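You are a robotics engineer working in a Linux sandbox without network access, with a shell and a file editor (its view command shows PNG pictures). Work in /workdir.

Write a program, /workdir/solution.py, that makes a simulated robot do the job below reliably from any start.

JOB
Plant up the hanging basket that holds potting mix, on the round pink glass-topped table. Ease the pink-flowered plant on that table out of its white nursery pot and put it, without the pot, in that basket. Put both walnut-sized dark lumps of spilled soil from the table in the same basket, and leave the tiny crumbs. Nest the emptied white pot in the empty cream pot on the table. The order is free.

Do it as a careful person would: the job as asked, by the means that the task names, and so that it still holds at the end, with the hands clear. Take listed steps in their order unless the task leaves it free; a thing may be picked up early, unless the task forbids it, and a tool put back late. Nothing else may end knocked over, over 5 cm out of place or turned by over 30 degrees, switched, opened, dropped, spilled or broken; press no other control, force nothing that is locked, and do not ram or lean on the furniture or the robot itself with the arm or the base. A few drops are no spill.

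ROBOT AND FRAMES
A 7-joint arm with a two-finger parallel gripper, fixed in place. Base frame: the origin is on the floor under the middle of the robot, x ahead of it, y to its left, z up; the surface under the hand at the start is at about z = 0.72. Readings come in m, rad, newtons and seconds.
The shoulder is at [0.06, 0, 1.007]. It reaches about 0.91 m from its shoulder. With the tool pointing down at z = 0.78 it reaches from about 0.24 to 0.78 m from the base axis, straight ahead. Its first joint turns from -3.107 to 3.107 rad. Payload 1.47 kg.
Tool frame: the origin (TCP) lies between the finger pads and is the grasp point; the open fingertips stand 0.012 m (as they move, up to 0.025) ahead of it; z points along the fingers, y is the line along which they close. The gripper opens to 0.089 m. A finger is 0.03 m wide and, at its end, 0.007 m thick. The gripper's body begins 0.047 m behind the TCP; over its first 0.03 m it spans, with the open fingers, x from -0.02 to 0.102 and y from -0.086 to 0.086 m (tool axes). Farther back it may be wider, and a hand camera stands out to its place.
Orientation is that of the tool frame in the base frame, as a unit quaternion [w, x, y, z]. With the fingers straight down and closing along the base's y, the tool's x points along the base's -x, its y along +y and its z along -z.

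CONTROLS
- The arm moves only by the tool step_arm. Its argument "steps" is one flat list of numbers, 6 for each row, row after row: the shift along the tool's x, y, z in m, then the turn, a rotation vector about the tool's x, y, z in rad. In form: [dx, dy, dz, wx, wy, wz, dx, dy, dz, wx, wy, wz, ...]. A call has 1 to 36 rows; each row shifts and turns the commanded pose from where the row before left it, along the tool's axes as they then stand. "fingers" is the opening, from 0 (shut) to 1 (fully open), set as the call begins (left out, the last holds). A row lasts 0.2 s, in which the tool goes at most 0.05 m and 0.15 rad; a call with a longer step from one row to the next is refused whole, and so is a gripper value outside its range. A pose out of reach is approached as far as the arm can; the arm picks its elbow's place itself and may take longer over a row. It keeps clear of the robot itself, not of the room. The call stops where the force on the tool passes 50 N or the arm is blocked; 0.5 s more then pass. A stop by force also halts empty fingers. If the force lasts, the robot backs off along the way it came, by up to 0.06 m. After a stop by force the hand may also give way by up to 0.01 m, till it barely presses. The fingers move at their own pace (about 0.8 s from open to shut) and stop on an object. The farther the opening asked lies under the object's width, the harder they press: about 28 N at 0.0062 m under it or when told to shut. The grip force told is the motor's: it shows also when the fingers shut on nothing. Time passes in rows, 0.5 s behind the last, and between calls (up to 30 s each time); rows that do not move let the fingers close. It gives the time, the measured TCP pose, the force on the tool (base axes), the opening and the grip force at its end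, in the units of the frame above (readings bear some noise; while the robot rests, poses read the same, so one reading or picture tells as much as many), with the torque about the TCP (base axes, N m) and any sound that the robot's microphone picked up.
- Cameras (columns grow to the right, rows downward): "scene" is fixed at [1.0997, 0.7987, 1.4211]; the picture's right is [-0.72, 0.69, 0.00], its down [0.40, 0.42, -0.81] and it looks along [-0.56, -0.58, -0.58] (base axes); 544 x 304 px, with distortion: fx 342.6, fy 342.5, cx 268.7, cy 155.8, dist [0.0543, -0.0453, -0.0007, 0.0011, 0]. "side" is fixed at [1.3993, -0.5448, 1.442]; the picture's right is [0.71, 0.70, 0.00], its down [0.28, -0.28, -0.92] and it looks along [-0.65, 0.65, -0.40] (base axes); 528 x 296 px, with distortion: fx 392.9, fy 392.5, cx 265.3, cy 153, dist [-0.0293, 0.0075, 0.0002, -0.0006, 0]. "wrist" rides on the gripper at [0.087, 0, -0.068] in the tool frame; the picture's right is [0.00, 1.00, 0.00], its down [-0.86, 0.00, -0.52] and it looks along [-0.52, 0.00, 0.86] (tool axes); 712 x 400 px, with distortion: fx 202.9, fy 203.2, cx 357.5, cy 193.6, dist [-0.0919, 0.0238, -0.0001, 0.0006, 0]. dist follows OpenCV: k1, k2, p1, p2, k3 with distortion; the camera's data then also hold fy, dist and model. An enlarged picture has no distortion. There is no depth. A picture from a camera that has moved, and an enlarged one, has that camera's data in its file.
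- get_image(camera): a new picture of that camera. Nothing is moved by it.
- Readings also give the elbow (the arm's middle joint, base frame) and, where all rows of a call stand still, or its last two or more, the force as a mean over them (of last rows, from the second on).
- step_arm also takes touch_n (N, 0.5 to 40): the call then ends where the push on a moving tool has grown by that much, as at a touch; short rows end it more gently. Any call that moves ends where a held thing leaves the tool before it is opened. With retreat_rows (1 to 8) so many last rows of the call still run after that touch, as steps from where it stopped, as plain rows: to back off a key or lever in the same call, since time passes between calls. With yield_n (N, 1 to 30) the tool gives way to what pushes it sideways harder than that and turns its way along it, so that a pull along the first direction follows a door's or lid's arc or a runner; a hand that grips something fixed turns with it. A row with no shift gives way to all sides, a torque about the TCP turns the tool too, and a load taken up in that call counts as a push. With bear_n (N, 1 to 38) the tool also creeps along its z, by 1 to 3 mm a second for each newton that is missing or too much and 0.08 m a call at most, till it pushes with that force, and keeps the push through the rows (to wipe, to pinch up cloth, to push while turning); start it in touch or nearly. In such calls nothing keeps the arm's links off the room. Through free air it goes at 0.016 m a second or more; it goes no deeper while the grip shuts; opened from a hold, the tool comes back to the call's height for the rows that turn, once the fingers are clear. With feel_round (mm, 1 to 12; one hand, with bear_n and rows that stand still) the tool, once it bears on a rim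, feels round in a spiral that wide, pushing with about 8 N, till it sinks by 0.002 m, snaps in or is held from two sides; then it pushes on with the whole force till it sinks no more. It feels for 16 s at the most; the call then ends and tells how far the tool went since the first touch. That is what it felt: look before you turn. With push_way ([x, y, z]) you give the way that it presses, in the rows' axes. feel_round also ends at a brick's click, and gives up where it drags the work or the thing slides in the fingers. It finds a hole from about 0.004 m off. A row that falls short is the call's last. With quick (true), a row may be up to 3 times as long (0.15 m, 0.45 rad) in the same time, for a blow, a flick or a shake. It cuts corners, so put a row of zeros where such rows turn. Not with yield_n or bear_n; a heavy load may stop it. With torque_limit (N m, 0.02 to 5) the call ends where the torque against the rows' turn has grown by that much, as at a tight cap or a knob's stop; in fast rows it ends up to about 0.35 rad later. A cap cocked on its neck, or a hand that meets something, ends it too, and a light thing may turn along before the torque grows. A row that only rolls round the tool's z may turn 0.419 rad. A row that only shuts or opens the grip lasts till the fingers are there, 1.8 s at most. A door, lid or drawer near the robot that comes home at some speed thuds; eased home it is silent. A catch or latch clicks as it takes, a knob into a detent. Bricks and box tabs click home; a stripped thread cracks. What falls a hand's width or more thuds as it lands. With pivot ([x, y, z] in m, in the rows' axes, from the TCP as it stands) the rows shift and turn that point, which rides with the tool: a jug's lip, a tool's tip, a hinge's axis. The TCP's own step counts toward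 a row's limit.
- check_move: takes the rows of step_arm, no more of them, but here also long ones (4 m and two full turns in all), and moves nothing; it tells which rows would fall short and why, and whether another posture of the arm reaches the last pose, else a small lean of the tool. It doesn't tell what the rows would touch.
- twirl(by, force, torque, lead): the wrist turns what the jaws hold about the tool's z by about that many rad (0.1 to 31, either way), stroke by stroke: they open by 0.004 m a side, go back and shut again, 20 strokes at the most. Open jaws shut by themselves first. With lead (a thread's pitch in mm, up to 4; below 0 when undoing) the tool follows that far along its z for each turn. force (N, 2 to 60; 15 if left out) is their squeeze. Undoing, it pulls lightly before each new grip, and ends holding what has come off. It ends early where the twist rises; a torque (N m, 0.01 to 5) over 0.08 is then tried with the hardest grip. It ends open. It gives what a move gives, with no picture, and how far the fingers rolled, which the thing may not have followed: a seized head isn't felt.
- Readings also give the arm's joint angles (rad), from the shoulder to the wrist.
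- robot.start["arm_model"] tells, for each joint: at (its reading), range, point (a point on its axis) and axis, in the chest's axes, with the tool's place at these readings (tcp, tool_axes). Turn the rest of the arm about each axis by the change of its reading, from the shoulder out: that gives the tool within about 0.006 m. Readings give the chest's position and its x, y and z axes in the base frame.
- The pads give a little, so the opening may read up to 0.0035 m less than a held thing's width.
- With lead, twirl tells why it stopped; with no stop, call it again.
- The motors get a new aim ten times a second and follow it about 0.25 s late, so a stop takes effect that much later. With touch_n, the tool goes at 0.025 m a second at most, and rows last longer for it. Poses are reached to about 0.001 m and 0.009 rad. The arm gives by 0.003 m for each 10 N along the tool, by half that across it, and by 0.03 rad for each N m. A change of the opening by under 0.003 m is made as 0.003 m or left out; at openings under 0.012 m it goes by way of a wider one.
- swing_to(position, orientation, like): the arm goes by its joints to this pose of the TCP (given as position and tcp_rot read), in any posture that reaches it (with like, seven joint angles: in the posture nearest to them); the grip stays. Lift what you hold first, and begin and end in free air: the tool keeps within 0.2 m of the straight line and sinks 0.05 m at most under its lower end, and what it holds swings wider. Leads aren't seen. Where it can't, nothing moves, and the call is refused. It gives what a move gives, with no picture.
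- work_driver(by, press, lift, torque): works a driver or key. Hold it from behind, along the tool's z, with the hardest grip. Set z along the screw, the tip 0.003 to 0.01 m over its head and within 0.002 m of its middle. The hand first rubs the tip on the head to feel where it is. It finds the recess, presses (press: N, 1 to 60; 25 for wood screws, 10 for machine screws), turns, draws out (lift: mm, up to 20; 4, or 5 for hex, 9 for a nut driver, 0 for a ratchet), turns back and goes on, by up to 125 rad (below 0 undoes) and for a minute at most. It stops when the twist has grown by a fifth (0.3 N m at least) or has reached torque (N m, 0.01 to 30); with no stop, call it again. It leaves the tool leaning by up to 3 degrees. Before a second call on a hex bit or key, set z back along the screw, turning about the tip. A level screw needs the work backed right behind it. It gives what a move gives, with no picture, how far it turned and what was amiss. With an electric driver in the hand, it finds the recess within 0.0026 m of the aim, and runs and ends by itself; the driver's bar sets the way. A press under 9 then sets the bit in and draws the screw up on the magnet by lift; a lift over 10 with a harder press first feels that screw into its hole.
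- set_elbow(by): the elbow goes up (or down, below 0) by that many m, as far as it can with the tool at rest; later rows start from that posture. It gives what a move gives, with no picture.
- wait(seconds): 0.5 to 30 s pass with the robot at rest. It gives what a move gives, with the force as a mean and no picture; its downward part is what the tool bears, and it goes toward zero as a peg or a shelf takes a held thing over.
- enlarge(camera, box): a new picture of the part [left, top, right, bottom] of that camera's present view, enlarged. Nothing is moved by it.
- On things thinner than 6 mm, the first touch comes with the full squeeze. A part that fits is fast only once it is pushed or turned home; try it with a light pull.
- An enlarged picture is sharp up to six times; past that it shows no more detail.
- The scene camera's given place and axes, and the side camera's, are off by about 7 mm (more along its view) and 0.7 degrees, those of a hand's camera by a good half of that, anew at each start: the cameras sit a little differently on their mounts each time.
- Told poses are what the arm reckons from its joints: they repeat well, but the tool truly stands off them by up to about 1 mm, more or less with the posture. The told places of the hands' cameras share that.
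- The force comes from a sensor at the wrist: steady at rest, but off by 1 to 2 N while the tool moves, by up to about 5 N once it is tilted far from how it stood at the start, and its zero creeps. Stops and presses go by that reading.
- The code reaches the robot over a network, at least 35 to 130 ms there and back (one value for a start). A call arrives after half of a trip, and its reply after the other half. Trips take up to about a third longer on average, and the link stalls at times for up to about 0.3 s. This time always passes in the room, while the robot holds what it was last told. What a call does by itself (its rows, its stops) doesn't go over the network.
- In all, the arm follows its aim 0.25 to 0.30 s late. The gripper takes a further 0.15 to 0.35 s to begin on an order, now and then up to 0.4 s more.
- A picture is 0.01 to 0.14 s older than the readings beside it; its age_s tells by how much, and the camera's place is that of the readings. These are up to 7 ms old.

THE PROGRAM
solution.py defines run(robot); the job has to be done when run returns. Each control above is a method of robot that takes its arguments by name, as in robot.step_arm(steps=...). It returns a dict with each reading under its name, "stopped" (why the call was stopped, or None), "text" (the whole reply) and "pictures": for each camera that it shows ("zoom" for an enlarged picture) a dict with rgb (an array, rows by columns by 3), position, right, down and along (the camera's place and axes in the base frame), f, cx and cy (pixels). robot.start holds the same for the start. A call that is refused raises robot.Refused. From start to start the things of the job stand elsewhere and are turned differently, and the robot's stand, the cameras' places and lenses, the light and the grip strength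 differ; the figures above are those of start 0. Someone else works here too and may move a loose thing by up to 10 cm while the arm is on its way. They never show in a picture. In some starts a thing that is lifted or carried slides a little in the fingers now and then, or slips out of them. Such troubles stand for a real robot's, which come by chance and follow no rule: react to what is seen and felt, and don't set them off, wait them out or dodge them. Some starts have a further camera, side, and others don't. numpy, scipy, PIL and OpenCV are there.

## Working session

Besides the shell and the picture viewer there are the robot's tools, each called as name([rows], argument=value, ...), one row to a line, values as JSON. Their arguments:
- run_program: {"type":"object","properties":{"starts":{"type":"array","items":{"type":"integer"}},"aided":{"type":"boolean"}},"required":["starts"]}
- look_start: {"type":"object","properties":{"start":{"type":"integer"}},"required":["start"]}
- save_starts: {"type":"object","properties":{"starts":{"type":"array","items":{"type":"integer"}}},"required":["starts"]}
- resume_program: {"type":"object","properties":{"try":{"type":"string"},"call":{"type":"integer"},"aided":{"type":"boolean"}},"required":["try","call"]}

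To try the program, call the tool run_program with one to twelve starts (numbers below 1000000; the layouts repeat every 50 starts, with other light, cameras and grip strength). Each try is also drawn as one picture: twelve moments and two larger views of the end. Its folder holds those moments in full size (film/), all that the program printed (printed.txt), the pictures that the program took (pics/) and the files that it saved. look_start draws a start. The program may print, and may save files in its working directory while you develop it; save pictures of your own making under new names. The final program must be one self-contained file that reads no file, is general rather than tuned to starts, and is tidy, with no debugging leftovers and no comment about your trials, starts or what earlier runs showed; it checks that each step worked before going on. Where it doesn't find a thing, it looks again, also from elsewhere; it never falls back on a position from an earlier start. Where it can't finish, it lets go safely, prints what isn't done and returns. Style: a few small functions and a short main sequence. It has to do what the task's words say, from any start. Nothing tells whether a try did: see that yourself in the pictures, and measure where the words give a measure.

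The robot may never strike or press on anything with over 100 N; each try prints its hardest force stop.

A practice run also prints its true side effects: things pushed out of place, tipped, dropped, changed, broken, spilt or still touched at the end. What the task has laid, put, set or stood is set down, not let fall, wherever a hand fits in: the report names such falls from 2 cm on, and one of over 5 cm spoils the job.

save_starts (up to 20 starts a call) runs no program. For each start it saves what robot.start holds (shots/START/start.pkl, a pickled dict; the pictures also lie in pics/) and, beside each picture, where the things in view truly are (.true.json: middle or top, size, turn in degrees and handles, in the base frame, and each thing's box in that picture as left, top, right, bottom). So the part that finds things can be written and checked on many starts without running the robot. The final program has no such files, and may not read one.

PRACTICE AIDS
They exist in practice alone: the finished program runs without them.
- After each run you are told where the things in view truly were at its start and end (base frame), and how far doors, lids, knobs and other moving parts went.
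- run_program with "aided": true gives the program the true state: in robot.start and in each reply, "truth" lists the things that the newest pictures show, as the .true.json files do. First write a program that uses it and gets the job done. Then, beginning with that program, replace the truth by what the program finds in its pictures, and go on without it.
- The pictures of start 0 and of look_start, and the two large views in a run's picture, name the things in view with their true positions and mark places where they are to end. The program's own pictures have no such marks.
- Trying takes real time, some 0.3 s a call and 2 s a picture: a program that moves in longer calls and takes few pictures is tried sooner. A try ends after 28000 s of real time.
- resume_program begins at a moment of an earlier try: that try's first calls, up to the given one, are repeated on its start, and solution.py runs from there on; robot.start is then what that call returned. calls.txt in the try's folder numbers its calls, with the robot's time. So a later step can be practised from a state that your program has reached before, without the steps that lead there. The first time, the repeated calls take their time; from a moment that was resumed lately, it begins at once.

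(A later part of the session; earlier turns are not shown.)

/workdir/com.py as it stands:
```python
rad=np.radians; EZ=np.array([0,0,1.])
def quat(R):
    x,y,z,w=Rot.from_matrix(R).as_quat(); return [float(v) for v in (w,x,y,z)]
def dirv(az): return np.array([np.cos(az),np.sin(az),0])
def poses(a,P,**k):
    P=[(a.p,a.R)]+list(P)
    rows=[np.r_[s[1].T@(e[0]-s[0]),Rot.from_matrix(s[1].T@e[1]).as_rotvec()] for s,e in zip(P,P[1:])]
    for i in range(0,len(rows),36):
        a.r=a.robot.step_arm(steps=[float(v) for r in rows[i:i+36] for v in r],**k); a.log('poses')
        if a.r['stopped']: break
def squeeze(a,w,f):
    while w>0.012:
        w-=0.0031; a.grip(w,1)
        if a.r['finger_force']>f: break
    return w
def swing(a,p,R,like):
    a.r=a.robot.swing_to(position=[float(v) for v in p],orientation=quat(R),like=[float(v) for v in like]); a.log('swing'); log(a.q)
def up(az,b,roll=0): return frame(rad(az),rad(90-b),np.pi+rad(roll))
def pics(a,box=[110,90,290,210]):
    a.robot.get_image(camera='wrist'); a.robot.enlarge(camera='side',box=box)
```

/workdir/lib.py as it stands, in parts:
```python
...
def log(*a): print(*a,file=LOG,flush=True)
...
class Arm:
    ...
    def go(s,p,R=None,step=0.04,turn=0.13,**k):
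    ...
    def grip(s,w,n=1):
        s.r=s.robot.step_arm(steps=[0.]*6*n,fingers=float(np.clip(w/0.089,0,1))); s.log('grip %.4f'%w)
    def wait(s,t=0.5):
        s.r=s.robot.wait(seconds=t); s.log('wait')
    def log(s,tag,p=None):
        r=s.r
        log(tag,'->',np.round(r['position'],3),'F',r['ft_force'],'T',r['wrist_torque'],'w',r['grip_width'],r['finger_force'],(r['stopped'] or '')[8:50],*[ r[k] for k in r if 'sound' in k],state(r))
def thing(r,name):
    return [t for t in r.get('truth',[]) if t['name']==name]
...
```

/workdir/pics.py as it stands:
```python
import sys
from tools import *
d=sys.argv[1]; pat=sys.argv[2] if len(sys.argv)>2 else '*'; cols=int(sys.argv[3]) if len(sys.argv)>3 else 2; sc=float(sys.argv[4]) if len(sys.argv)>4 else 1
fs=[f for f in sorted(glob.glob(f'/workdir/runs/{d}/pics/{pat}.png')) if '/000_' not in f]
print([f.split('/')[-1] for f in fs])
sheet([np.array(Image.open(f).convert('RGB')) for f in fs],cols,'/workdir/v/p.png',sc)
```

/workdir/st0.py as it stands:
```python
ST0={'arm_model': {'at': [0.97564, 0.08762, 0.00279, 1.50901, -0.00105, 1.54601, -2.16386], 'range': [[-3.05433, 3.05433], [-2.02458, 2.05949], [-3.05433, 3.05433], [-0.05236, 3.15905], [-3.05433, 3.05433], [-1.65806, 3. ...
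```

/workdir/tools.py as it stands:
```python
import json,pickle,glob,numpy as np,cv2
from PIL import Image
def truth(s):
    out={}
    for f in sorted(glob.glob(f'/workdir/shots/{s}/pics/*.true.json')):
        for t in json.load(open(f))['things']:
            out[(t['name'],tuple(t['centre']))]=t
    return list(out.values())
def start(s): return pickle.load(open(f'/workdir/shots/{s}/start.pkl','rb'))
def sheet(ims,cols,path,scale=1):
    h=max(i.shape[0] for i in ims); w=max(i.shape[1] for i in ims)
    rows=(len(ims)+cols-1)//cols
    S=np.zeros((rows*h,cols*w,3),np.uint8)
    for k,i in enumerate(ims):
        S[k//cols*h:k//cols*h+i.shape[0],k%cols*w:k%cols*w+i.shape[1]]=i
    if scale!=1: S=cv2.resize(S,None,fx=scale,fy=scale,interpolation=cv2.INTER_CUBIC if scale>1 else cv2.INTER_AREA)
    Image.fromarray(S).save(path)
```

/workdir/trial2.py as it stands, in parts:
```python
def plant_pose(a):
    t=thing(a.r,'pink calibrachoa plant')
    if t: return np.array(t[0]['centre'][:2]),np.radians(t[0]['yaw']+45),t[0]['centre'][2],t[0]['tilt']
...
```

```bash
cd /workdir; cat > pour.py <<'EOF'
TZ=0.72
def side(a,az,b,h,send,roll=50):
    P=plant_pose(a)[0]
    R=up(az,b); Rr=up(az,b+5,roll); u=dirv(rad(az)); p=np.r_[P,0.72+h]
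    log('SIDE',az,b,h)
    a.go(p-0.19*u+[0,0,0.33],up(az,90),fingers=0.0)
    a.go(p-0.19*u+[0,0,0.12],up(az,35,roll/2)); log(a.q)
    a.go(p-0.15*u+[0,0,0.03],Rr); log(a.q)
    a.go(p-0.075*u+[0,0,0.005],Rr,step=0.02)
    a.go(p-0.075*u,R,turn=0.08); log(a.q)
    a.grip(0.089,1)
    for s in [0.03,0.015,0.01,0.005,0.0]:
        if s>=send: a.go(p-s*u,R,step=0.004)
    log(a.q)
    return np.r_[P,0.72],u,R
def potpose(az,th,pt,where,tcp=(-0.009,0.037),brel=10):
    """tool pose with the pot tilted by th and its point pt=(F,A) at `where`"""
    u=dirv(rad(az)); t=rad(th); A=np.sin(t)*u+np.cos(t)*EZ; F=np.cos(t)*u-np.sin(t)*EZ
    return where+(tcp[0]-pt[0])*F+(tcp[1]-pt[1])*A, up(az,brel+th)
def rel(a):
    pl=thing(a.r,'pink calibrachoa plant'); po=thing(a.r,'pink calibrachoa nursery pot')
    if pl and po: log('      out %.3f'%np.linalg.norm(np.array(pl[0]['centre'])-po[0]['centre']),'b %.0f'%np.degrees(np.arctan2(-a.R[2,2],a.R[2,0])),np.round(a.q,2))
EOF
cat > e22.py <<'EOF'
def run(robot):
    a=Arm(robot); az=100
    P,u,R=side(a,az,12,0.038,0.005)
    a.grip(0.075,1); a.wait()
    a.go(a.p+[0,0,0.03],up(az,8),step=0.01)
    E=P-0.14*u+0.02*np.cross(u,EZ); e=(0.0375,0)
    a.go(*potpose(az,-2,e,E+[0,0,0.03]),step=0.02); rel(a)
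    a.go(*potpose(az,5,e,E+[0,0,0.001]),step=0.01); rel(a)
    for t0 in range(5,70,13):
        poses(a,[potpose(az,t,e,E+[0,0,0.001]) for t in np.linspace(t0,t0+13,5)[1:]]); rel(a)
    pics(a,[100,130,260,230])
    H=(0.115,0.17); Hw=E+(0.0775*np.cos(rad(70))+0.17*np.sin(rad(70)))*u
    for t0 in range(70,120,10):
        poses(a,[potpose(az,t,H,Hw+[0,0,0.012]) for t in np.linspace(t0,t0+10,5)[1:]]); rel(a)
    pics(a,[100,130,260,230]); a.wait()
EOF
cat lib.py st0.py trial2.py com.py pour.py e22.py > solution.py
```

```text
(no output)
```

resume_program(try="runs/030_start0", call=57, aided=true)

```text
start 0: the program ran to its end; ended at 172 s after 30 calls; force stops 0; side effects: pink main pot tipped; pink main pot is still touched; picture: runs/034_start0/film.png
truly, at the start (base frame, m): pink calibrachoa plant middle [0.413, 0.158, 0.776], turned -45.0 degrees; planted hanging basket middle [0.679, 0.379, 0.798], turned -35.0 degrees; soil clod middle [0.441, -0.01, 0.736], turned 29.0 degrees; soil clod middle [0.57, 0.038, 0.732], turned -29.0 degrees; pink calibrachoa nursery pot middle [0.413, 0.158, 0.781], turned -165.0 degrees; spare nursery pot middle [0.707, 0.057, 0.781], turned -45.0 degrees; plant label middle [0.417, 0.374, 0.89], turned 51.0 degrees; plant food jar lid middle [0.395, 0.393, 0.88], turned -39.0 degrees; pink calibrachoa shoots middle [0.412, 0.221, 0.901], turned to 0.2 degrees (shut 0.0, open -50.0); plant food jar middle [0.395, 0.393, 0.803], turned -39.0 degrees; pink calibrachoa shoots middle [0.343, 0.167, 0.874], turned to 0.2 degrees (shut 0.0, open -50.0); pink calibrachoa shoots middle [0.473, 0.154, 0.904], turned to 0.1 degrees (shut 0.0, open -50.0); pink calibrachoa shoots middle [0.419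, 0.096, 0.896], turned to 0.1 degrees (shut 0.0, open -50.0); basket hanger hook middle [0.481, 0.474, 0.723], turned 15.0 degrees
truly, at the end (base frame, m): pink calibrachoa plant middle [0.429, 0.191, 0.862], turned 27.0 degrees; planted hanging basket middle [0.679, 0.379, 0.798], turned -35.0 degrees; soil clod middle [0.596, 0.398, 0.803], turned 40.0 degrees; soil clod middle [0.715, 0.29, 0.826], turned -22.0 degrees; pink calibrachoa nursery pot middle [0.429, 0.188, 0.866], turned -173.0 degrees; spare nursery pot middle [0.708, 0.057, 0.781], turned -46.0 degrees; pink calibrachoa shoots middle [0.34, 0.266, 0.827], turned to -0.7 degrees (shut 0.0, open -50.0); pink calibrachoa shoots middle [0.421, 0.325, 0.855], turned to -1.6 degrees (shut 0.0, open -50.0); pink calibrachoa shoots middle [0.46, 0.309, 0.791], turned to -1.0 degrees (shut 0.0, open -50.0); pink calibrachoa shoots middle [0.396, 0.307, 0.785], turned to -33.4 degrees (shut 0.0, open -50.0); soil crumb middle [0.382, 0.219, 0.725], turned -45.0 degrees; soil crumb middle [0.34, 0.166, 0.725], turned -45.0 degrees; soil crumb middle [0.322, 0.209, 0.724], turned -45.0 degrees; soil crumb middle [0.326, 0.242, 0.724], turned -45.0 degrees; soil crumb middle [0.336, 0.272, 0.725], turned -45.0 degrees; soil crumb middle [0.339, 0.305, 0.724], turned -45.0 degrees
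truly, parts that move: pink calibrachoa shoots turns from 0 (shut) to -50 (open) degrees: 0.2 at the start, 0.2 to 0.2 on the way, 0.2 at the end; pink calibrachoa shoots turns from 0 (shut) to -50 (open) degrees: 0.2 at the start, 0.2 to 0.2 on the way, 0.2 at the end; pink calibrachoa shoots turns from 0 (shut) to -50 (open) degrees: 0.1 at the start, 0.1 to 0.1 on the way, 0.1 at the end; pink calibrachoa shoots turns from 0 (shut) to -50 (open) degrees: 0.1 at the start, 0.1 to 0.1 on the way, 0.1 at the end; pink calibrachoa shoots turns from 0 (shut) to -50 (open) degrees: 0.2 at the start, 0.2 to 0.2 on the way, 0.2 at the end; pink calibrachoa shoots turns from 0 (shut) to -50 (open) degrees: -12.4 at the start, -12.4 to -12.4 on the way, -12.4 at the end; pink calibrachoa shoots turns from 0 (shut) to -50 (open) degrees: 0.1 at the start, 0.1 to 0.1 on the way, 0.1 at the end; pink calibrachoa shoots turns from 0 (shut) to -50 (open) degrees: 0.2 at the start, 0.2 to 0.2 on the way, 0.2 at the end
```

```bash
cd /workdir; cat runs/034_start0/log.txt; python3 pics.py 034_start0 '*' 2 0.8
```

```text
SIDE 100 12 0.038
go -> [ 0.446 -0.028  1.088] F [0.3, 0.1, 0.2] T [-0.02, 0.03, 0.0] w 0.0 20.3  | pl [0.413, 0.158, 0.776] y-45 t0 pot [0.413, 0.158, 0.781] t0 sh 0.1 0.2 0.2 0.1
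go -> [ 0.447 -0.028  0.878] F [0.9, 2.5, -0.5] T [-0.17, 0.09, 0.12] w 0.0 20.0  | pl [0.413, 0.158, 0.776] y-45 t0 pot [0.413, 0.158, 0.781] t0 sh 0.1 0.2 0.2 0.1
[-0.037  0.333 -0.489  2.094  0.812  1.576 -2.225]
go -> [0.439 0.009 0.788] F [1.4, 2.4, -0.1] T [-0.09, 0.07, 0.21] w 0.0 20.3  | pl [0.413, 0.158, 0.776] y-45 t0 pot [0.413, 0.158, 0.781] t0 sh 0.1 0.2 0.2 0.1
[-0.113  0.731 -0.412  1.991  1.012  1.751 -2.028]
go -> [0.426 0.084 0.763] F [1.2, 2.5, 0.0] T [-0.12, 0.05, 0.19] w 0.0 19.7  | pl [0.413, 0.158, 0.776] y-45 t0 pot [0.413, 0.158, 0.781] t0 sh 0.1 0.2 0.2 0.1
go -> [0.426 0.084 0.759] F [1.3, 2.8, 0.0] T [-0.09, 0.05, 0.22] w 0.0 20.5  | pl [0.413, 0.158, 0.776] y-45 t0 pot [0.413, 0.158, 0.781] t0 sh 0.1 0.2 0.2 0.1
[-0.122  0.768 -0.241  2.086  1.115  1.646 -2.95 ]
grip 0.0890 -> [0.426 0.084 0.758] F [1.3, 2.7, 0.0] T [-0.08, 0.06, 0.23] w 0.0887 0.0  | pl [0.413, 0.158, 0.776] y-45 t0 pot [0.413, 0.158, 0.781] t0 sh 0.1 0.2 0.2 0.1
go -> [0.418 0.128 0.758] F [1.6, 2.2, 0.0] T [-0.04, 0.05, 0.25] w 0.0887 0.2  | pl [0.412, 0.158, 0.776] y-46 t0 pot [0.413, 0.158, 0.781] t0 sh 0.1 0.2 0.2 -12.4
go -> [0.415 0.144 0.758] F [1.2, 2.0, 0.0] T [-0.07, 0.03, 0.24] w 0.0887 0.1  | pl [0.412, 0.162, 0.777] y-49 t2 pot [0.413, 0.161, 0.781] t0 sh 0.1 0.2 0.2 -13.8
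go -> [0.415 0.148 0.759] F [1.3, 1.8, -0.3] T [-0.04, 0.04, 0.21] w 0.0887 0.2  | pl [0.411, 0.163, 0.778] y-50 t2 pot [0.413, 0.162, 0.782] t1 sh 0.1 0.2 0.2 -14.0
go -> [0.414 0.153 0.758] F [1.4, 2.5, -0.3] T [-0.03, 0.05, 0.23] w 0.0887 0.1  | pl [0.41, 0.176, 0.776] y-51 t0 pot [0.411, 0.175, 0.781] t0 sh 0.2 0.2 0.2 -13.9
[-0.016  0.717 -0.18   2.199  1.241  1.553 -2.953]
grip 0.0750 -> [0.414 0.153 0.758] F [1.1, 0.7, 3.6] T [-0.04, 0.07, 0.24] w 0.0832 27.7  | pl [0.409, 0.177, 0.776] y-51 t0 pot [0.41, 0.177, 0.781] t0 sh 0.2 0.2 0.2 -13.1
wait -> [0.414 0.153 0.758] F [1.2, 1.0, 3.4] T [-0.02, 0.08, 0.23] w 0.0832 27.9  | pl [0.409, 0.177, 0.776] y-51 t0 pot [0.41, 0.177, 0.781] t0 sh 0.2 0.2 0.2 -13.0
go -> [0.414 0.154 0.788] F [1.7, 3.2, -3.7] T [-0.16, 0.02, 0.27] w 0.0832 27.4  | pl [0.408, 0.177, 0.808] y-51 t3 pot [0.41, 0.176, 0.812] t3 sh 0.2 0.2 0.2 -12.9
go -> [ 0.465 -0.023  0.785] F [1.5, 2.9, -3.7] T [-0.16, 0.03, 0.24] w 0.0832 27.5  | pl [0.46, 0.0, 0.804] y-51 t3 pot [0.462, 0.0, 0.809] t3 sh 0.2 0.2 0.2 -12.8
      out 0.005 b 8 [-0.32  0.91 -0.28  1.74  0.99  1.9  -2.85]
go -> [ 0.464 -0.02   0.762] F [1.1, 2.6, -3.7] T [-0.2, 0.03, 0.19] w 0.0832 27.3  | pl [0.459, 0.005, 0.779] y-50 t4 pot [0.46, 0.005, 0.784] t4 sh 0.2 0.2 0.2 -12.6
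      out 0.005 b 15 [-0.27  0.88 -0.3   1.79  0.98  1.78 -2.88]
poses -> [ 0.463 -0.008  0.773] F [2.7, 0.8, 3.1] T [0.0, 0.08, 0.13] w 0.0841 27.8  | pl [0.457, 0.021, 0.785] y-49 t16 pot [0.458, 0.021, 0.789] t15 sh 0.2 0.2 0.2 -12.3
      out 0.004 b 28 [-0.11  0.69 -0.39  1.97  0.97  1.58 -2.84]
poses -> [0.462 0.    0.781] F [0.7, -1.8, 13.8] T [0.13, 0.21, 0.15] w 0.0844 28.0  | pl [0.455, 0.032, 0.787] y-49 t24 pot [0.457, 0.032, 0.791] t24 sh 0.2 0.3 0.3 -18.9
      out 0.004 b 41 [ 0.04  0.5  -0.43  2.13  0.93  1.33 -2.75]
poses -> [0.46  0.019 0.779] F [0.6, 1.7, 12.8] T [0.09, 0.13, 0.05] w 0.0788 14.2  | pl [0.453, 0.06, 0.785] y-39 t47 pot [0.453, 0.062, 0.79] t47 sh 0.2 0.7 0.3 -1.5
      out 0.005 b 54 [ 0.22  0.34 -0.44  2.28  0.86  1.04 -2.61]
poses -> [0.456 0.03  0.78 ] F [1.4, 2.5, 11.2] T [0.19, 0.1, 0.01] w 0.0788 13.6  | pl [0.449, 0.075, 0.779] y-29 t62 pot [0.448, 0.078, 0.783] t62 sh 0.1 -9.4 -2.2 -1.4
      out 0.005 b 67 [ 0.36  0.23 -0.45  2.39  0.72  0.79 -2.41]
poses -> [0.456 0.04  0.779] F [3.0, -2.2, 13.5] T [0.07, 0.12, -0.02] w 0.0799 17.3  | pl [0.449, 0.085, 0.776] y-16 t68 pot [0.449, 0.088, 0.777] t70 sh 0.1 -19.4 -13.8 -4.3
      out 0.003 b 80 [ 0.52  0.17 -0.47  2.48  0.46  0.58 -2.07]
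poses -> [0.447 0.059 0.822] F [0.4, -0.4, -2.7] T [-0.05, 0.05, -0.01] w 0.0788 13.3  | pl [0.44, 0.103, 0.811] y-2 t80 pot [0.44, 0.106, 0.812] t81 sh - -18.8 - 0.1
      out 0.003 b 91 [ 0.63  0.   -0.48  2.51 -0.01  0.64 -1.58]
poses -> [0.448 0.076 0.856] F [-0.1, -1.0, -2.7] T [0.06, 0.03, 0.02] w 0.0788 13.1  | pl [0.442, 0.119, 0.837] y8 t90 pot [0.441, 0.121, 0.838] t91 sh 0.2 -18.9 0.0 -1.9
      out 0.002 b 100 [ 0.66 -0.07 -0.39  2.46 -0.28  0.78 -1.27]
poses -> [0.444 0.099 0.878] F [0.2, -2.4, -1.3] T [0.26, 0.08, 0.02] w 0.0788 13.9  | pl [0.438, 0.137, 0.851] y20 t100 pot [0.438, 0.14, 0.852] t101 sh -24.1 - 0.1 -
      out 0.003 b 110 [ 0.72 -0.05 -0.3   2.38 -0.44  0.95 -1.04]
poses -> [0.437 0.124 0.893] F [-3.5, -6.3, -1.8] T [0.2, 0.12, 0.28] w 0.0779 10.7  | pl [0.43, 0.157, 0.858] y34 t109 pot [0.43, 0.161, 0.858] t111 sh -35.1 13.0 -2.1 -0.1
      out 0.004 b 120 [ 0.78  0.01 -0.21  2.29 -0.54  1.13 -0.88]
poses -> [0.436 0.156 0.908] F [0.6, -3.3, -1.5] T [0.32, -0.05, -0.05] w 0.0779 11.9  | pl [0.429, 0.189, 0.866] y31 t116 pot [0.429, 0.189, 0.866] t118 sh -34.0 -1.5 -1.5 -0.5
      out 0.000 b 130 [ 0.85  0.12 -0.15  2.14 -0.59  1.32 -0.75]
wait -> [0.436 0.156 0.908] F [0.1, -3.9, -1.2] T [0.33, -0.02, 0.06] w 0.0779 10.5  | pl [0.429, 0.191, 0.862] y27 t117 pot [0.429, 0.188, 0.866] t118 sh -33.4 -1.0 -1.6 -0.7
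['104_wrist.png', '105_zoom.png', '112_wrist.png', '113_zoom.png']
```

View /workdir/v/p.png

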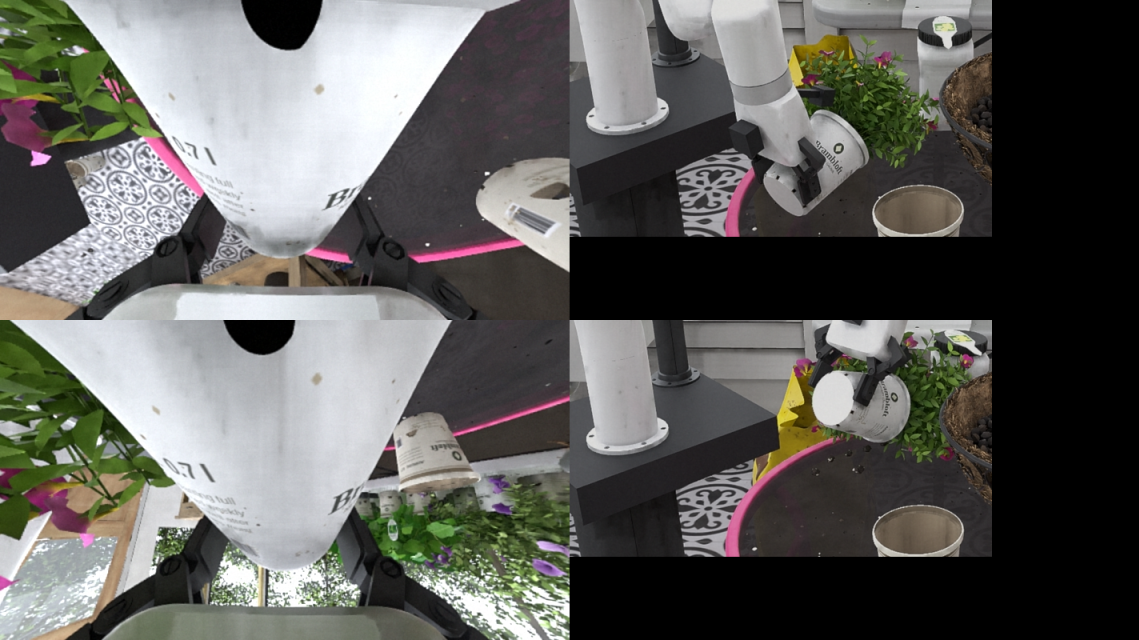

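```bash
cd /workdir
cat > e23.py <<'EOF'
def run(robot):
    a=Arm(robot); az=105
    P,u,R=side(a,az,12,0.038,0.015)
    a.grip(0.07,1); a.wait()
    a.go(a.p+[0,0,0.03],up(az,10),step=0.01)
    az=120; u=dirv(rad(az)); k=dict(tcp=(-0.016,0.038),brel=12)
    Hw=P+0.0*u+0.01*np.cross(u,EZ)
    E=Hw-(0.0775*np.cos(rad(70))+0.17*np.sin(rad(70)))*u; e=(0.0375,0)
    a.go(*potpose(az,0,e,E+[0,0,0.03],**k),step=0.02); rel(a)
    a.go(*potpose(az,5,e,E+[0,0,0.006],**k),step=0.01); rel(a)
    for t0 in range(5,70,13):
        poses(a,[potpose(az,t,e,E+[0,0,0.006],**k) for t in np.linspace(t0,t0+13,5)[1:]]); rel(a)
    pics(a,[100,130,260,230]); a.wait()
    H=(0.115,0.17)
    for t0 in range(70,120,10):
        poses(a,[potpose(az,t,H,Hw+[0,0,0.015],**k) for t in np.linspace(t0,t0+10,5)[1:]]); rel(a)
    pics(a,[100,130,260,230]); a.wait()
    A=np.sin(rad(120))*u+np.cos(rad(120))*EZ
    for i in range(6): a.go(a.p-0.01*A,step=0.004); rel(a)
    pics(a,[100,130,260,230]); a.wait()
EOF
cat lib.py st0.py trial2.py com.py pour.py e23.py > solution.py
```

```text
(no output)
```

resume_program(try="runs/030_start0", call=57, aided=true)

```text
start 0: the program ran to its end; ended at 178 s after 38 calls; force stops 0; side effects: pink main pot tipped; pink main pot broken; pink main pot is still touched; picture: runs/035_start0/film.png
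truly, at the start (base frame, m): pink calibrachoa plant middle [0.413, 0.158, 0.776], turned -45.0 degrees; planted hanging basket middle [0.679, 0.379, 0.798], turned -35.0 degrees; soil clod middle [0.441, -0.01, 0.736], turned 29.0 degrees; soil clod middle [0.57, 0.038, 0.732], turned -29.0 degrees; pink calibrachoa nursery pot middle [0.413, 0.158, 0.781], turned -165.0 degrees; spare nursery pot middle [0.707, 0.057, 0.781], turned -45.0 degrees; plant label middle [0.417, 0.374, 0.89], turned 51.0 degrees; plant food jar lid middle [0.395, 0.393, 0.88], turned -39.0 degrees; pink calibrachoa shoots middle [0.412, 0.221, 0.901], turned to 0.2 degrees (shut 0.0, open -50.0); plant food jar middle [0.395, 0.393, 0.803], turned -39.0 degrees; pink calibrachoa shoots middle [0.343, 0.167, 0.874], turned to 0.2 degrees (shut 0.0, open -50.0); pink calibrachoa shoots middle [0.473, 0.154, 0.904], turned to 0.1 degrees (shut 0.0, open -50.0); pink calibrachoa shoots middle [0.419, 0.096, 0.896], turned to 0.1 degrees (shut 0.0, open -50.0); basket hanger hook middle [0.481, 0.474, 0.723], turned 15.0 degrees
truly, at the end (base frame, m): pink calibrachoa plant middle [0.435, 0.135, 0.882], turned 59.0 degrees; planted hanging basket middle [0.679, 0.379, 0.798], turned -35.0 degrees; soil clod middle [0.596, 0.397, 0.803], turned 40.0 degrees; soil clod middle [0.715, 0.29, 0.826], turned -22.0 degrees; pink calibrachoa nursery pot middle [0.467, 0.084, 0.915], turned -149.0 degrees; spare nursery pot middle [0.708, 0.057, 0.781], turned -46.0 degrees; pink calibrachoa shoots middle [0.334, 0.173, 0.829], turned to -0.1 degrees (shut 0.0, open -50.0); pink calibrachoa shoots middle [0.356, 0.243, 0.903], turned to -2.2 degrees (shut 0.0, open -50.0); pink calibrachoa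 shoots middle [0.414, 0.274, 0.863], turned to -0.5 degrees (shut 0.0, open -50.0); pink calibrachoa shoots middle [0.39, 0.231, 0.79], turned to -2.5 degrees (shut 0.0, open -50.0); soil crumb middle [0.341, 0.168, 0.725], turned -45.0 degrees; soil crumb middle [0.381, 0.222, 0.725], turned -44.0 degrees; soil crumb middle [0.322, 0.209, 0.724], turned -45.0 degrees; plant label middle [0.417, 0.374, 0.89], turned 51.0 degrees; plant food jar lid middle [0.395, 0.393, 0.88], turned -39.0 degrees; plant food jar middle [0.395, 0.393, 0.803], turned -39.0 degrees
truly, parts that move: pink calibrachoa shoots turns from 0 (shut) to -50 (open) degrees: 0.2 at the start, 0.2 to 0.2 on the way, 0.2 at the end; pink calibrachoa shoots turns from 0 (shut) to -50 (open) degrees: 0.2 at the start, 0.2 to 0.2 on the way, 0.2 at the end; pink calibrachoa shoots turns from 0 (shut) to -50 (open) degrees: 0.1 at the start, 0.1 to 0.1 on the way, 0.1 at the end; pink calibrachoa shoots turns from 0 (shut) to -50 (open) degrees: 0.1 at the start, 0.1 to 0.1 on the way, 0.1 at the end; pink calibrachoa shoots turns from 0 (shut) to -50 (open) degrees: 0.2 at the start, 0.2 to 0.2 on the way, 0.2 at the end; pink calibrachoa shoots turns from 0 (shut) to -50 (open) degrees: -11.6 at the start, -11.6 to -11.6 on the way, -11.6 at the end; pink calibrachoa shoots turns from 0 (shut) to -50 (open) degrees: 0.1 at the start, 0.1 to 0.1 on the way, 0.1 at the end; pink calibrachoa shoots turns from 0 (shut) to -50 (open) degrees: 0.2 at the start, 0.2 to 0.2 on the way, 0.2 at the end
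```

```bash
cd /workdir; tail -n +10 runs/035_start0/log.txt | sed 's/ T \[[^]]*\]//'; python3 pics.py 035_start0 '*zoom' 3 0.8; tail -32 runs/035_start0/calls.txt | tr '\n' ';'
```

```text
grip 0.0890 -> [0.432 0.085 0.758] F [1.3, 2.8, 0.3] w 0.0887 0.0  | pl [0.413, 0.158, 0.776] y-45 t0 pot [0.413, 0.158, 0.781] t0 sh 0.1 0.2 0.2 0.1
go -> [0.421 0.129 0.758] F [1.6, 2.0, -0.3] w 0.0887 0.0  | pl [0.413, 0.158, 0.776] y-46 t0 pot [0.413, 0.158, 0.781] t0 sh 0.1 0.2 0.2 -11.6
go -> [0.416 0.143 0.758] F [1.5, 1.8, 0.0] w 0.0887 0.0  | pl [0.411, 0.159, 0.777] y-47 t2 pot [0.413, 0.158, 0.781] t0 sh 0.1 0.2 0.2 -14.2
[-0.07   0.742 -0.134  2.121  1.131  1.562 -2.916]
grip 0.0700 -> [0.416 0.143 0.758] F [1.6, 0.6, 2.7] w 0.0868 28.1  | pl [0.411, 0.159, 0.776] y-48 t0 pot [0.413, 0.159, 0.781] t0 sh 0.1 0.2 0.2 -16.5
wait -> [0.416 0.143 0.758] F [1.6, 1.3, 2.0] w 0.0868 27.8  | pl [0.411, 0.159, 0.776] y-48 t0 pot [0.413, 0.159, 0.781] t0 sh 0.1 0.2 0.2 -16.4
go -> [0.416 0.144 0.788] F [1.4, 2.8, -3.7] w 0.0868 27.8  | pl [0.411, 0.159, 0.807] y-47 t1 pot [0.413, 0.159, 0.811] t1 sh 0.1 0.2 0.2 -16.3
go -> [ 0.542 -0.045  0.788] F [1.2, 2.4, -3.2] w 0.0864 28.1  | pl [0.533, -0.031, 0.806] y-32 t1 pot [0.534, -0.031, 0.81] t0 sh 0.2 0.2 0.2 -16.2
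      out 0.004 b 12 [-0.37  1.29 -0.16  0.9   0.84  2.18 -2.61]
go -> [ 0.54  -0.042  0.769] F [1.1, 2.1, -3.2] w 0.0868 28.1  | pl [0.529, -0.026, 0.785] y-32 t6 pot [0.531, -0.026, 0.79] t6 sh 0.2 0.2 0.2 -15.2
      out 0.005 b 17 [-0.32  1.23 -0.19  1.01  0.8   2.07 -2.68]
poses -> [ 0.534 -0.032  0.779] F [0.9, 2.1, -3.3] w 0.0871 27.7  | pl [0.522, -0.012, 0.791] y-31 t20 pot [0.523, -0.012, 0.795] t19 sh 0.2 0.3 0.2 -13.3
      out 0.004 b 30 [-0.18  0.96 -0.27  1.37  0.74  1.81 -2.75]
poses -> [ 0.529 -0.02   0.786] F [0.9, 1.7, -3.2] w 0.088 27.7  | pl [0.516, 0.003, 0.791] y-26 t35 pot [0.516, 0.003, 0.797] t35 sh 0.2 0.4 0.2 -9.1
      out 0.006 b 43 [-0.03  0.76 -0.35  1.62  0.71  1.57 -2.76]
poses -> [ 0.521 -0.009  0.79 ] F [0.7, 1.0, -3.3] w 0.088 28.0  | pl [0.508, 0.014, 0.789] y-19 t49 pot [0.507, 0.016, 0.795] t49 sh 0.2 0.5 0.2 -8.3
      out 0.006 b 56 [ 0.14  0.57 -0.4   1.86  0.65  1.29 -2.7 ]
poses -> [0.514 0.004 0.792] F [0.7, 0.7, -3.1] w 0.088 27.4  | pl [0.501, 0.027, 0.785] y-10 t63 pot [0.5, 0.029, 0.79] t62 sh 0.2 -7.5 0.3 -7.4
      out 0.005 b 69 [ 0.29  0.41 -0.44  2.07  0.56  1.   -2.6 ]
poses -> [0.505 0.018 0.79 ] F [1.0, 0.0, -1.5] w 0.0868 27.7  | pl [0.493, 0.039, 0.779] y-1 t66 pot [0.492, 0.042, 0.782] t67 sh 0.1 -15.9 -12.7 -22.6
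      out 0.004 b 82 [ 0.47  0.3  -0.47  2.24  0.38  0.74 -2.39]
wait -> [0.505 0.017 0.789] F [0.6, -0.1, -1.5] w 0.0877 28.3  | pl [0.493, 0.039, 0.779] y0 t66 pot [0.492, 0.041, 0.782] t67 sh 0.1 -16.1 -12.8 -22.1
poses -> [0.498 0.031 0.84 ] F [0.0, -0.8, -2.8] w 0.0877 28.2  | pl [0.487, 0.052, 0.824] y14 t79 pot [0.486, 0.054, 0.827] t79 sh - -11.3 - 0.1
      out 0.004 b 92 [ 0.61  0.09 -0.53  2.35  0.03  0.68 -2.03]
poses -> [0.487 0.048 0.867] F [0.4, -1.0, -2.2] w 0.0868 27.9  | pl [0.476, 0.067, 0.846] y31 t90 pot [0.475, 0.069, 0.849] t90 sh -14.0 - 0.0 -
      out 0.004 b 102 [ 0.68 -0.03 -0.49  2.4  -0.32  0.72 -1.67]
poses -> [0.476 0.071 0.886] F [0.1, -1.7, -1.2] w 0.0857 27.4  | pl [0.466, 0.088, 0.861] y47 t100 pot [0.466, 0.089, 0.865] t100 sh -18.6 - -0.1 -
      out 0.004 b 112 [ 0.72 -0.09 -0.4   2.42 -0.58  0.82 -1.37]
poses -> [0.461 0.094 0.904] F [0.2, -2.2, -0.4] w 0.086 28.8  | pl [0.453, 0.109, 0.877] y58 t108 pot [0.453, 0.108, 0.879] t109 sh -16.9 - -0.2 -
      out 0.002 b 122 [ 0.77 -0.11 -0.29  2.42 -0.74  0.96 -1.13]
poses -> [0.446 0.121 0.914] F [0.1, -2.4, 1.3] w 0.0868 28.2  | pl [0.44, 0.131, 0.887] y67 t114 pot [0.44, 0.132, 0.887] t118 sh -13.5 -0.2 -22.8 0.2
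      out 0.001 b 132 [ 0.84 -0.07 -0.18  2.39 -0.84  1.12 -0.94]
wait -> [0.446 0.121 0.914] F [0.1, -2.4, 0.3] w 0.0864 27.9  | pl [0.44, 0.131, 0.887] y67 t114 pot [0.44, 0.131, 0.887] t118 sh -13.5 -0.3 -23.3 0.2
go -> [0.45  0.113 0.919] F [-0.3, -2.5, -0.1] w 0.0841 27.2  | pl [0.442, 0.128, 0.887] y67 t115 pot [0.445, 0.123, 0.891] t118 sh -15.6 -0.3 -18.0 0.2
      out 0.007 b 132 [ 0.83 -0.09 -0.19  2.39 -0.85  1.12 -0.96]
go -> [0.455 0.105 0.923] F [0.1, -2.6, -0.2] w 0.0805 25.6  | pl [0.437, 0.135, 0.884] y60 t108 pot [0.45, 0.115, 0.896] t115 sh -4.4 - -0.5 -
      out 0.027 b 132 [ 0.81 -0.1  -0.2   2.39 -0.86  1.12 -0.97]
go -> [0.459 0.098 0.929] F [0.1, -2.3, -1.2] w 0.0792 21.9  | pl [0.436, 0.135, 0.883] y59 t108 pot [0.454, 0.107, 0.901] t114 sh -4.2 - -0.5 -
      out 0.038 b 132 [ 0.8  -0.11 -0.21  2.39 -0.87  1.12 -0.99]
go -> [0.463 0.09  0.934] F [0.4, -2.6, -1.0] w 0.076 17.2  | pl [0.435, 0.136, 0.883] y60 t108 pot [0.458, 0.099, 0.906] t115 sh -3.6 - -0.5 -
      out 0.049 b 133 [ 0.79 -0.12 -0.22  2.39 -0.88  1.12 -1.01]
go -> [0.468 0.083 0.939] F [-0.3, -2.4, -1.2] w 0.076 17.5  | pl [0.435, 0.135, 0.883] y60 t108 pot [0.463, 0.092, 0.911] t115 sh -3.6 - -0.5 -
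      out 0.058 b 132 [ 0.78 -0.13 -0.23  2.39 -0.89  1.12 -1.03]
go -> [0.472 0.075 0.944] F [0.0, -2.2, -0.9] w 0.076 17.6  | pl [0.435, 0.135, 0.882] y59 t107 pot [0.467, 0.084, 0.915] t115 sh -2.7 - -0.5 -
      out 0.069 b 132 [ 0.86 -0.14 -0.33  2.38 -0.91  1.12 -1.05]
wait -> [0.472 0.075 0.943] F [0.1, -2.0, -1.0] w 0.076 17.1  | pl [0.435, 0.135, 0.882] y59 t107 pot [0.467, 0.084, 0.915] t115 sh -2.5 - -0.5 -
['103_zoom.png', '112_zoom.png', '122_zoom.png']
64 139.9 s step_arm;65 141.3 s step_arm;66 142.8 s step_arm;67 143.9 s wait;68 145.4 s step_arm;69 148.4 s step_arm;70 149.5 s step_arm;71 151.1 s step_arm;72 153.4 s step_arm;73 154.9 s step_arm;74 156.3 s step_arm;75 157.8 s step_arm;76 157.9 s get_image;77 158.0 s enlarge;78 159.1 s wait;79 160.6 s step_arm;80 162.0 s step_arm;81 163.5 s step_arm;82 165.0 s step_arm;83 166.6 s step_arm;84 166.7 s get_image;85 166.8 s enlarge;86 168.0 s wait;87 169.2 s step_arm;88 170.5 s step_arm;89 171.8 s step_arm;90 174.1 s step_arm;91 175.6 s step_arm;92 176.9 s step_arm;93 177.0 s get_image;94 177.1 s enlarge;95 178.2 s wait;
```

View /workdir/v/p.png

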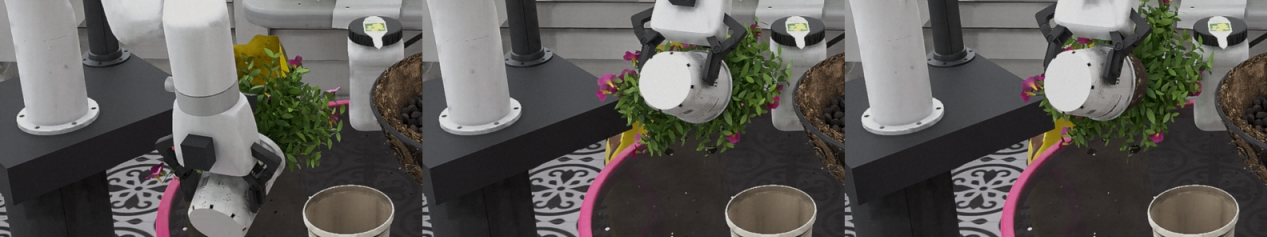

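```bash
cd /workdir
cat > e24.py <<'EOF'
def run(robot):
    a=Arm(robot); P=np.array([0.413,0.158,0.72])
    az=120; u=dirv(rad(az)); k=dict(tcp=(-0.016,0.038),brel=12)
    Hw=P+0.0*u+0.01*np.cross(u,EZ)
    log(a.r['text'])
    log([t for t in a.r['truth'] if 'pot' in t['name']])
    a.grip(0.082); a.wait()
    H=(0.115,0.17)
    for t0 in range(70,120,10):
        poses(a,[potpose(az,t,H,Hw+[0,0,0.015],**k) for t in np.linspace(t0,t0+10,5)[1:]]); rel(a)
    A=np.sin(rad(120))*u+np.cos(rad(120))*EZ
    for i in range(6): a.go(a.p-0.01*A,step=0.004); rel(a)
    pics(a,[100,100,260,200]); a.wait()
    log([t for t in a.r['truth'] if 'pot' in t['name']])
EOF
cat lib.py st0.py trial2.py com.py pour.py e24.py > solution.py
```

```text
(no output)
```

resume_program(try="runs/035_start0", call=78, aided=true)

```text
start 0: the program ran to its end; ended at 178 s after 16 calls; force stops 0; side effects: pink main pot tipped; pink main pot is still touched; picture: runs/036_start0/film.png
truly, at the start (base frame, m): pink calibrachoa plant middle [0.413, 0.158, 0.776], turned -45.0 degrees; planted hanging basket middle [0.679, 0.379, 0.798], turned -35.0 degrees; soil clod middle [0.441, -0.01, 0.736], turned 29.0 degrees; soil clod middle [0.57, 0.038, 0.732], turned -29.0 degrees; pink calibrachoa nursery pot middle [0.413, 0.158, 0.781], turned -165.0 degrees; spare nursery pot middle [0.707, 0.057, 0.781], turned -45.0 degrees; plant label middle [0.417, 0.374, 0.89], turned 51.0 degrees; plant food jar lid middle [0.395, 0.393, 0.88], turned -39.0 degrees; pink calibrachoa shoots middle [0.412, 0.221, 0.901], turned to 0.2 degrees (shut 0.0, open -50.0); plant food jar middle [0.395, 0.393, 0.803], turned -39.0 degrees; pink calibrachoa shoots middle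 [0.343, 0.167, 0.874], turned to 0.2 degrees (shut 0.0, open -50.0); pink calibrachoa shoots middle [0.473, 0.154, 0.904], turned to 0.1 degrees (shut 0.0, open -50.0); pink calibrachoa shoots middle [0.419, 0.096, 0.896], turned to 0.1 degrees (shut 0.0, open -50.0); basket hanger hook middle [0.481, 0.474, 0.723], turned 15.0 degrees
truly, at the end (base frame, m): pink calibrachoa plant middle [0.435, 0.135, 0.883], turned 59.0 degrees; planted hanging basket middle [0.679, 0.379, 0.798], turned -35.0 degrees; soil clod middle [0.596, 0.397, 0.803], turned 40.0 degrees; soil clod middle [0.715, 0.29, 0.826], turned -21.0 degrees; pink calibrachoa nursery pot middle [0.466, 0.086, 0.916], turned -149.0 degrees; spare nursery pot middle [0.708, 0.057, 0.781], turned -46.0 degrees; pink calibrachoa shoots middle [0.333, 0.171, 0.83], turned to -0.1 degrees (shut 0.0, open -50.0); pink calibrachoa shoots middle [0.356, 0.243, 0.902], turned to -2.3 degrees (shut 0.0, open -50.0); pink calibrachoa shoots middle [0.415, 0.273, 0.86], turned to -0.3 degrees (shut 0.0, open -50.0); pink calibrachoa shoots middle [0.389, 0.228, 0.788], turned to -2.5 degrees (shut 0.0, open -50.0); soil crumb middle [0.341, 0.168, 0.725], turned -45.0 degrees; soil crumb middle [0.381, 0.221, 0.725], turned -44.0 degrees; soil crumb middle [0.322, 0.209, 0.724], turned -45.0 degrees; plant label middle [0.417, 0.374, 0.89], turned 51.0 degrees; plant food jar lid middle [0.395, 0.393, 0.88], turned -39.0 degrees; plant food jar middle [0.395, 0.393, 0.803], turned -39.0 degrees
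truly, parts that move: pink calibrachoa shoots turns from 0 (shut) to -50 (open) degrees: 0.2 at the start, 0.2 to 0.2 on the way, 0.2 at the end; pink calibrachoa shoots turns from 0 (shut) to -50 (open) degrees: 0.2 at the start, 0.2 to 0.2 on the way, 0.2 at the end; pink calibrachoa shoots turns from 0 (shut) to -50 (open) degrees: 0.1 at the start, 0.1 to 0.1 on the way, 0.1 at the end; pink calibrachoa shoots turns from 0 (shut) to -50 (open) degrees: 0.1 at the start, 0.1 to 0.1 on the way, 0.1 at the end; pink calibrachoa shoots turns from 0 (shut) to -50 (open) degrees: 0.2 at the start, 0.2 to 0.2 on the way, 0.2 at the end; pink calibrachoa shoots turns from 0 (shut) to -50 (open) degrees: -11.6 at the start, -11.6 to -11.6 on the way, -11.6 at the end; pink calibrachoa shoots turns from 0 (shut) to -50 (open) degrees: 0.1 at the start, 0.1 to 0.1 on the way, 0.1 at the end; pink calibrachoa shoots turns from 0 (shut) to -50 (open) degrees: 0.2 at the start, 0.2 to 0.2 on the way, 0.2 at the end
```

```bash
cd /workdir; cat runs/036_start0/log.txt | sed 's/ T \[[^]]*\]//' | cut -c1-420; python3 pics.py 036_start0 '*' 3 0.8
```

```text
time_s: 159.1
position: [0.5053, 0.017, 0.7893]
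tcp_rot: [-0.063, 0.498, 0.865, 0.03]
ft_force: [0.6, -0.1, -1.5]
mean force: [0.55, 0.01, -1.57]
wrist_torque: [0.12, 0.15, -0.04]
grip_width: 0.0877
finger_force: 28.0
joint angles: [0.468, 0.304, -0.473, 2.244, 0.38, 0.742, -2.388]
elbow: [0.1891, 0.038, 1.273]
chest position: [-0.0001, -0.0, 1.0069]
chest axes: [[1.0, 0.0, 0.0], [0.0, 1.0, 0.0], [0.0, 0.0, 1.0]]
stops so far: 1, the hardest at 50 N
[{'name': 'pink calibrachoa nursery pot', 'centre': [0.492, 0.041, 0.782], 'size': [0.107, 0.107, 0.122], 'yaw': -150.0, 'tilt': 67, 'foot_top_z': [0.708, 0.855]}, {'name': 'spare nursery pot', 'centre': [0.708, 0.057, 0.781], 'size': [0.107, 0.107, 0.122], 'yaw': -46.0, 'tilt': 0, 'foot_top_z': [0.72, 0.842]}]
grip 0.0820 -> [0.505 0.017 0.789] F [0.7, -0.4, -1.9] w 0.086 15.4  | pl [0.492, 0.04, 0.777] y-1 t66 pot [0.491, 0.041, 0.781] t65 sh 0.1 -15.5 -11.3 -23.2
wait -> [0.505 0.017 0.789] F [0.8, -0.1, -2.0] w 0.0877 17.7  | pl [0.492, 0.04, 0.777] y-1 t66 pot [0.491, 0.042, 0.781] t65 sh 0.1 -15.5 -10.4 -23.4
poses -> [0.498 0.03  0.841] F [0.2, -0.5, -3.3] w 0.0877 17.9  | pl [0.487, 0.051, 0.824] y17 t81 pot [0.486, 0.053, 0.827] t81 sh - -13.7 - 0.1
      out 0.004 b 92 [ 0.6   0.09 -0.53  2.35  0.03  0.69 -2.04]
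poses -> [0.488 0.05  0.866] F [0.4, -1.1, -2.4] w 0.0871 16.9  | pl [0.478, 0.068, 0.845] y32 t91 pot [0.476, 0.07, 0.848] t91 sh -16.4 - 0.1 -
      out 0.004 b 102 [ 0.68 -0.02 -0.49  2.4  -0.32  0.72 -1.66]
poses -> [0.475 0.07  0.886] F [0.2, -2.1, -1.4] w 0.0851 13.0  | pl [0.466, 0.086, 0.861] y46 t100 pot [0.465, 0.088, 0.864] t100 sh -18.9 - -0.0 -
      out 0.004 b 112 [ 0.72 -0.09 -0.4   2.43 -0.58  0.81 -1.37]
poses -> [0.461 0.094 0.904] F [0.3, -2.6, -0.7] w 0.0844 10.0  | pl [0.454, 0.106, 0.876] y57 t108 pot [0.454, 0.108, 0.879] t108 sh -17.6 - -0.1 -
      out 0.004 b 122 [ 0.77 -0.11 -0.28  2.42 -0.76  0.96 -1.12]
poses -> [0.447 0.121 0.914] F [0.0, -2.3, 0.3] w 0.0851 8.9  | pl [0.441, 0.129, 0.886] y64 t113 pot [0.44, 0.132, 0.887] t115 sh -12.6 -0.2 -24.6 -0.1
      out 0.003 b 132 [ 0.83 -0.07 -0.18  2.38 -0.84  1.12 -0.95]
go -> [0.451 0.113 0.919] F [0.0, -2.2, -0.6] w 0.0841 7.9  | pl [0.443, 0.126, 0.886] y64 t113 pot [0.444, 0.123, 0.891] t113 sh -14.0 -0.2 -19.7 -0.1
      out 0.006 b 132 [ 0.82 -0.09 -0.19  2.39 -0.85  1.12 -0.96]
go -> [0.455 0.105 0.924] F [0.0, -2.6, -0.1] w 0.0841 7.4  | pl [0.44, 0.129, 0.885] y61 t110 pot [0.449, 0.115, 0.896] t111 sh -8.7 - -0.2 -
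      out 0.020 b 132 [ 0.81 -0.1  -0.2   2.39 -0.86  1.12 -0.99]
go -> [0.46  0.098 0.929] F [0.0, -2.4, -1.0] w 0.0841 7.5  | pl [0.436, 0.135, 0.883] y58 t108 pot [0.454, 0.109, 0.901] t111 sh -2.8 - -0.3 -
      out 0.036 b 132 [ 0.8  -0.11 -0.21  2.39 -0.87  1.12 -1.  ]
go -> [0.465 0.09  0.933] F [-0.2, -2.3, -1.1] w 0.0841 7.2  | pl [0.436, 0.135, 0.883] y59 t108 pot [0.458, 0.101, 0.906] t111 sh -2.8 - -0.3 -
      out 0.047 b 132 [ 0.79 -0.12 -0.22  2.38 -0.87  1.11 -1.02]
go -> [0.468 0.083 0.939] F [0.1, -2.0, -1.4] w 0.0841 7.6  | pl [0.435, 0.135, 0.884] y59 t108 pot [0.462, 0.094, 0.911] t111 sh -3.1 - -0.3 -
      out 0.056 b 132 [ 0.78 -0.13 -0.23  2.38 -0.88  1.11 -1.04]
go -> [0.472 0.075 0.944] F [0.1, -2.5, -1.1] w 0.0841 7.4  | pl [0.435, 0.135, 0.884] y59 t108 pot [0.466, 0.086, 0.916] t112 sh -2.9 - -0.3 -
      out 0.066 b 132 [ 0.86 -0.14 -0.33  2.38 -0.9   1.12 -1.06]
wait -> [0.472 0.075 0.944] F [0.1, -2.4, -1.1] w 0.0841 6.7  | pl [0.435, 0.135, 0.883] y59 t108 pot [0.466, 0.086, 0.916] t112 sh -2.5 - -0.3 -
[{'name': 'pink calibrachoa nursery pot', 'centre': [0.466, 0.086, 0.916], 'size': [0.107, 0.107, 0.122], 'yaw': -149.0, 'tilt': 112, 'foot_top_z': [0.842, 0.989]}, {'name': 'spare nursery pot', 'centre': [0.708, 0.057, 0.781], 'size': [0.107, 0.107, 0.122], 'yaw': -46.0, 'tilt': 0, 'foot_top_z': [0.72, 0.842]}]
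['121_wrist.png', '122_zoom.png']
```

View /workdir/v/p.png

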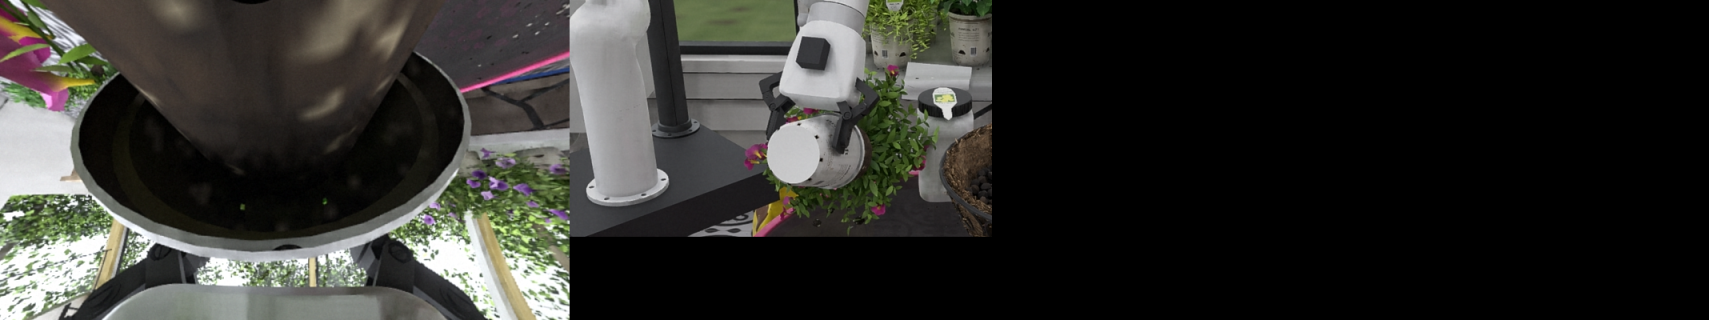

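```bash
cd /workdir
cat > e25.py <<'EOF'
def run(robot):
    a=Arm(robot); P=np.array([0.413,0.158,0.72])
    az=120; u=dirv(rad(az)); k=dict(tcp=(-0.021,0.039),brel=20)
    def ax(th): t=rad(th); return np.cos(t)*u-np.sin(t)*EZ,np.sin(t)*u+np.cos(t)*EZ
    c=np.array([0.435,0.135,0.883]); C0=c+0.1075*ax(108)[1]; log(C0)
    for s in np.linspace(0,1,9)[1:]:
        tp=108-s*48; th=112-s*12; d=0.047-s*0.032
        C=C0-u*0.12*rad(108-tp)-EZ*0.012*s
        F,A=ax(tp); Bb=C-0.16*A+0.033*F
        Rm=Bb+d*ax(th+7)[1]; Rm[2]=max(Rm[2],0.726)
        a.go(*potpose(az,th,(0.051,0.122),Rm,**k),step=0.006); rel(a)
        if s in (0.5,1): pics(a,[100,130,260,230])
    for i in range(3): a.go(a.p-0.015*u,step=0.005); rel(a)
    pics(a,[100,130,260,230]); a.wait()
EOF
cat lib.py st0.py trial2.py com.py pour.py e25.py > solution.py; tail -1 runs/036_start0/calls.txt
```

```text
94 177.9 s wait
```

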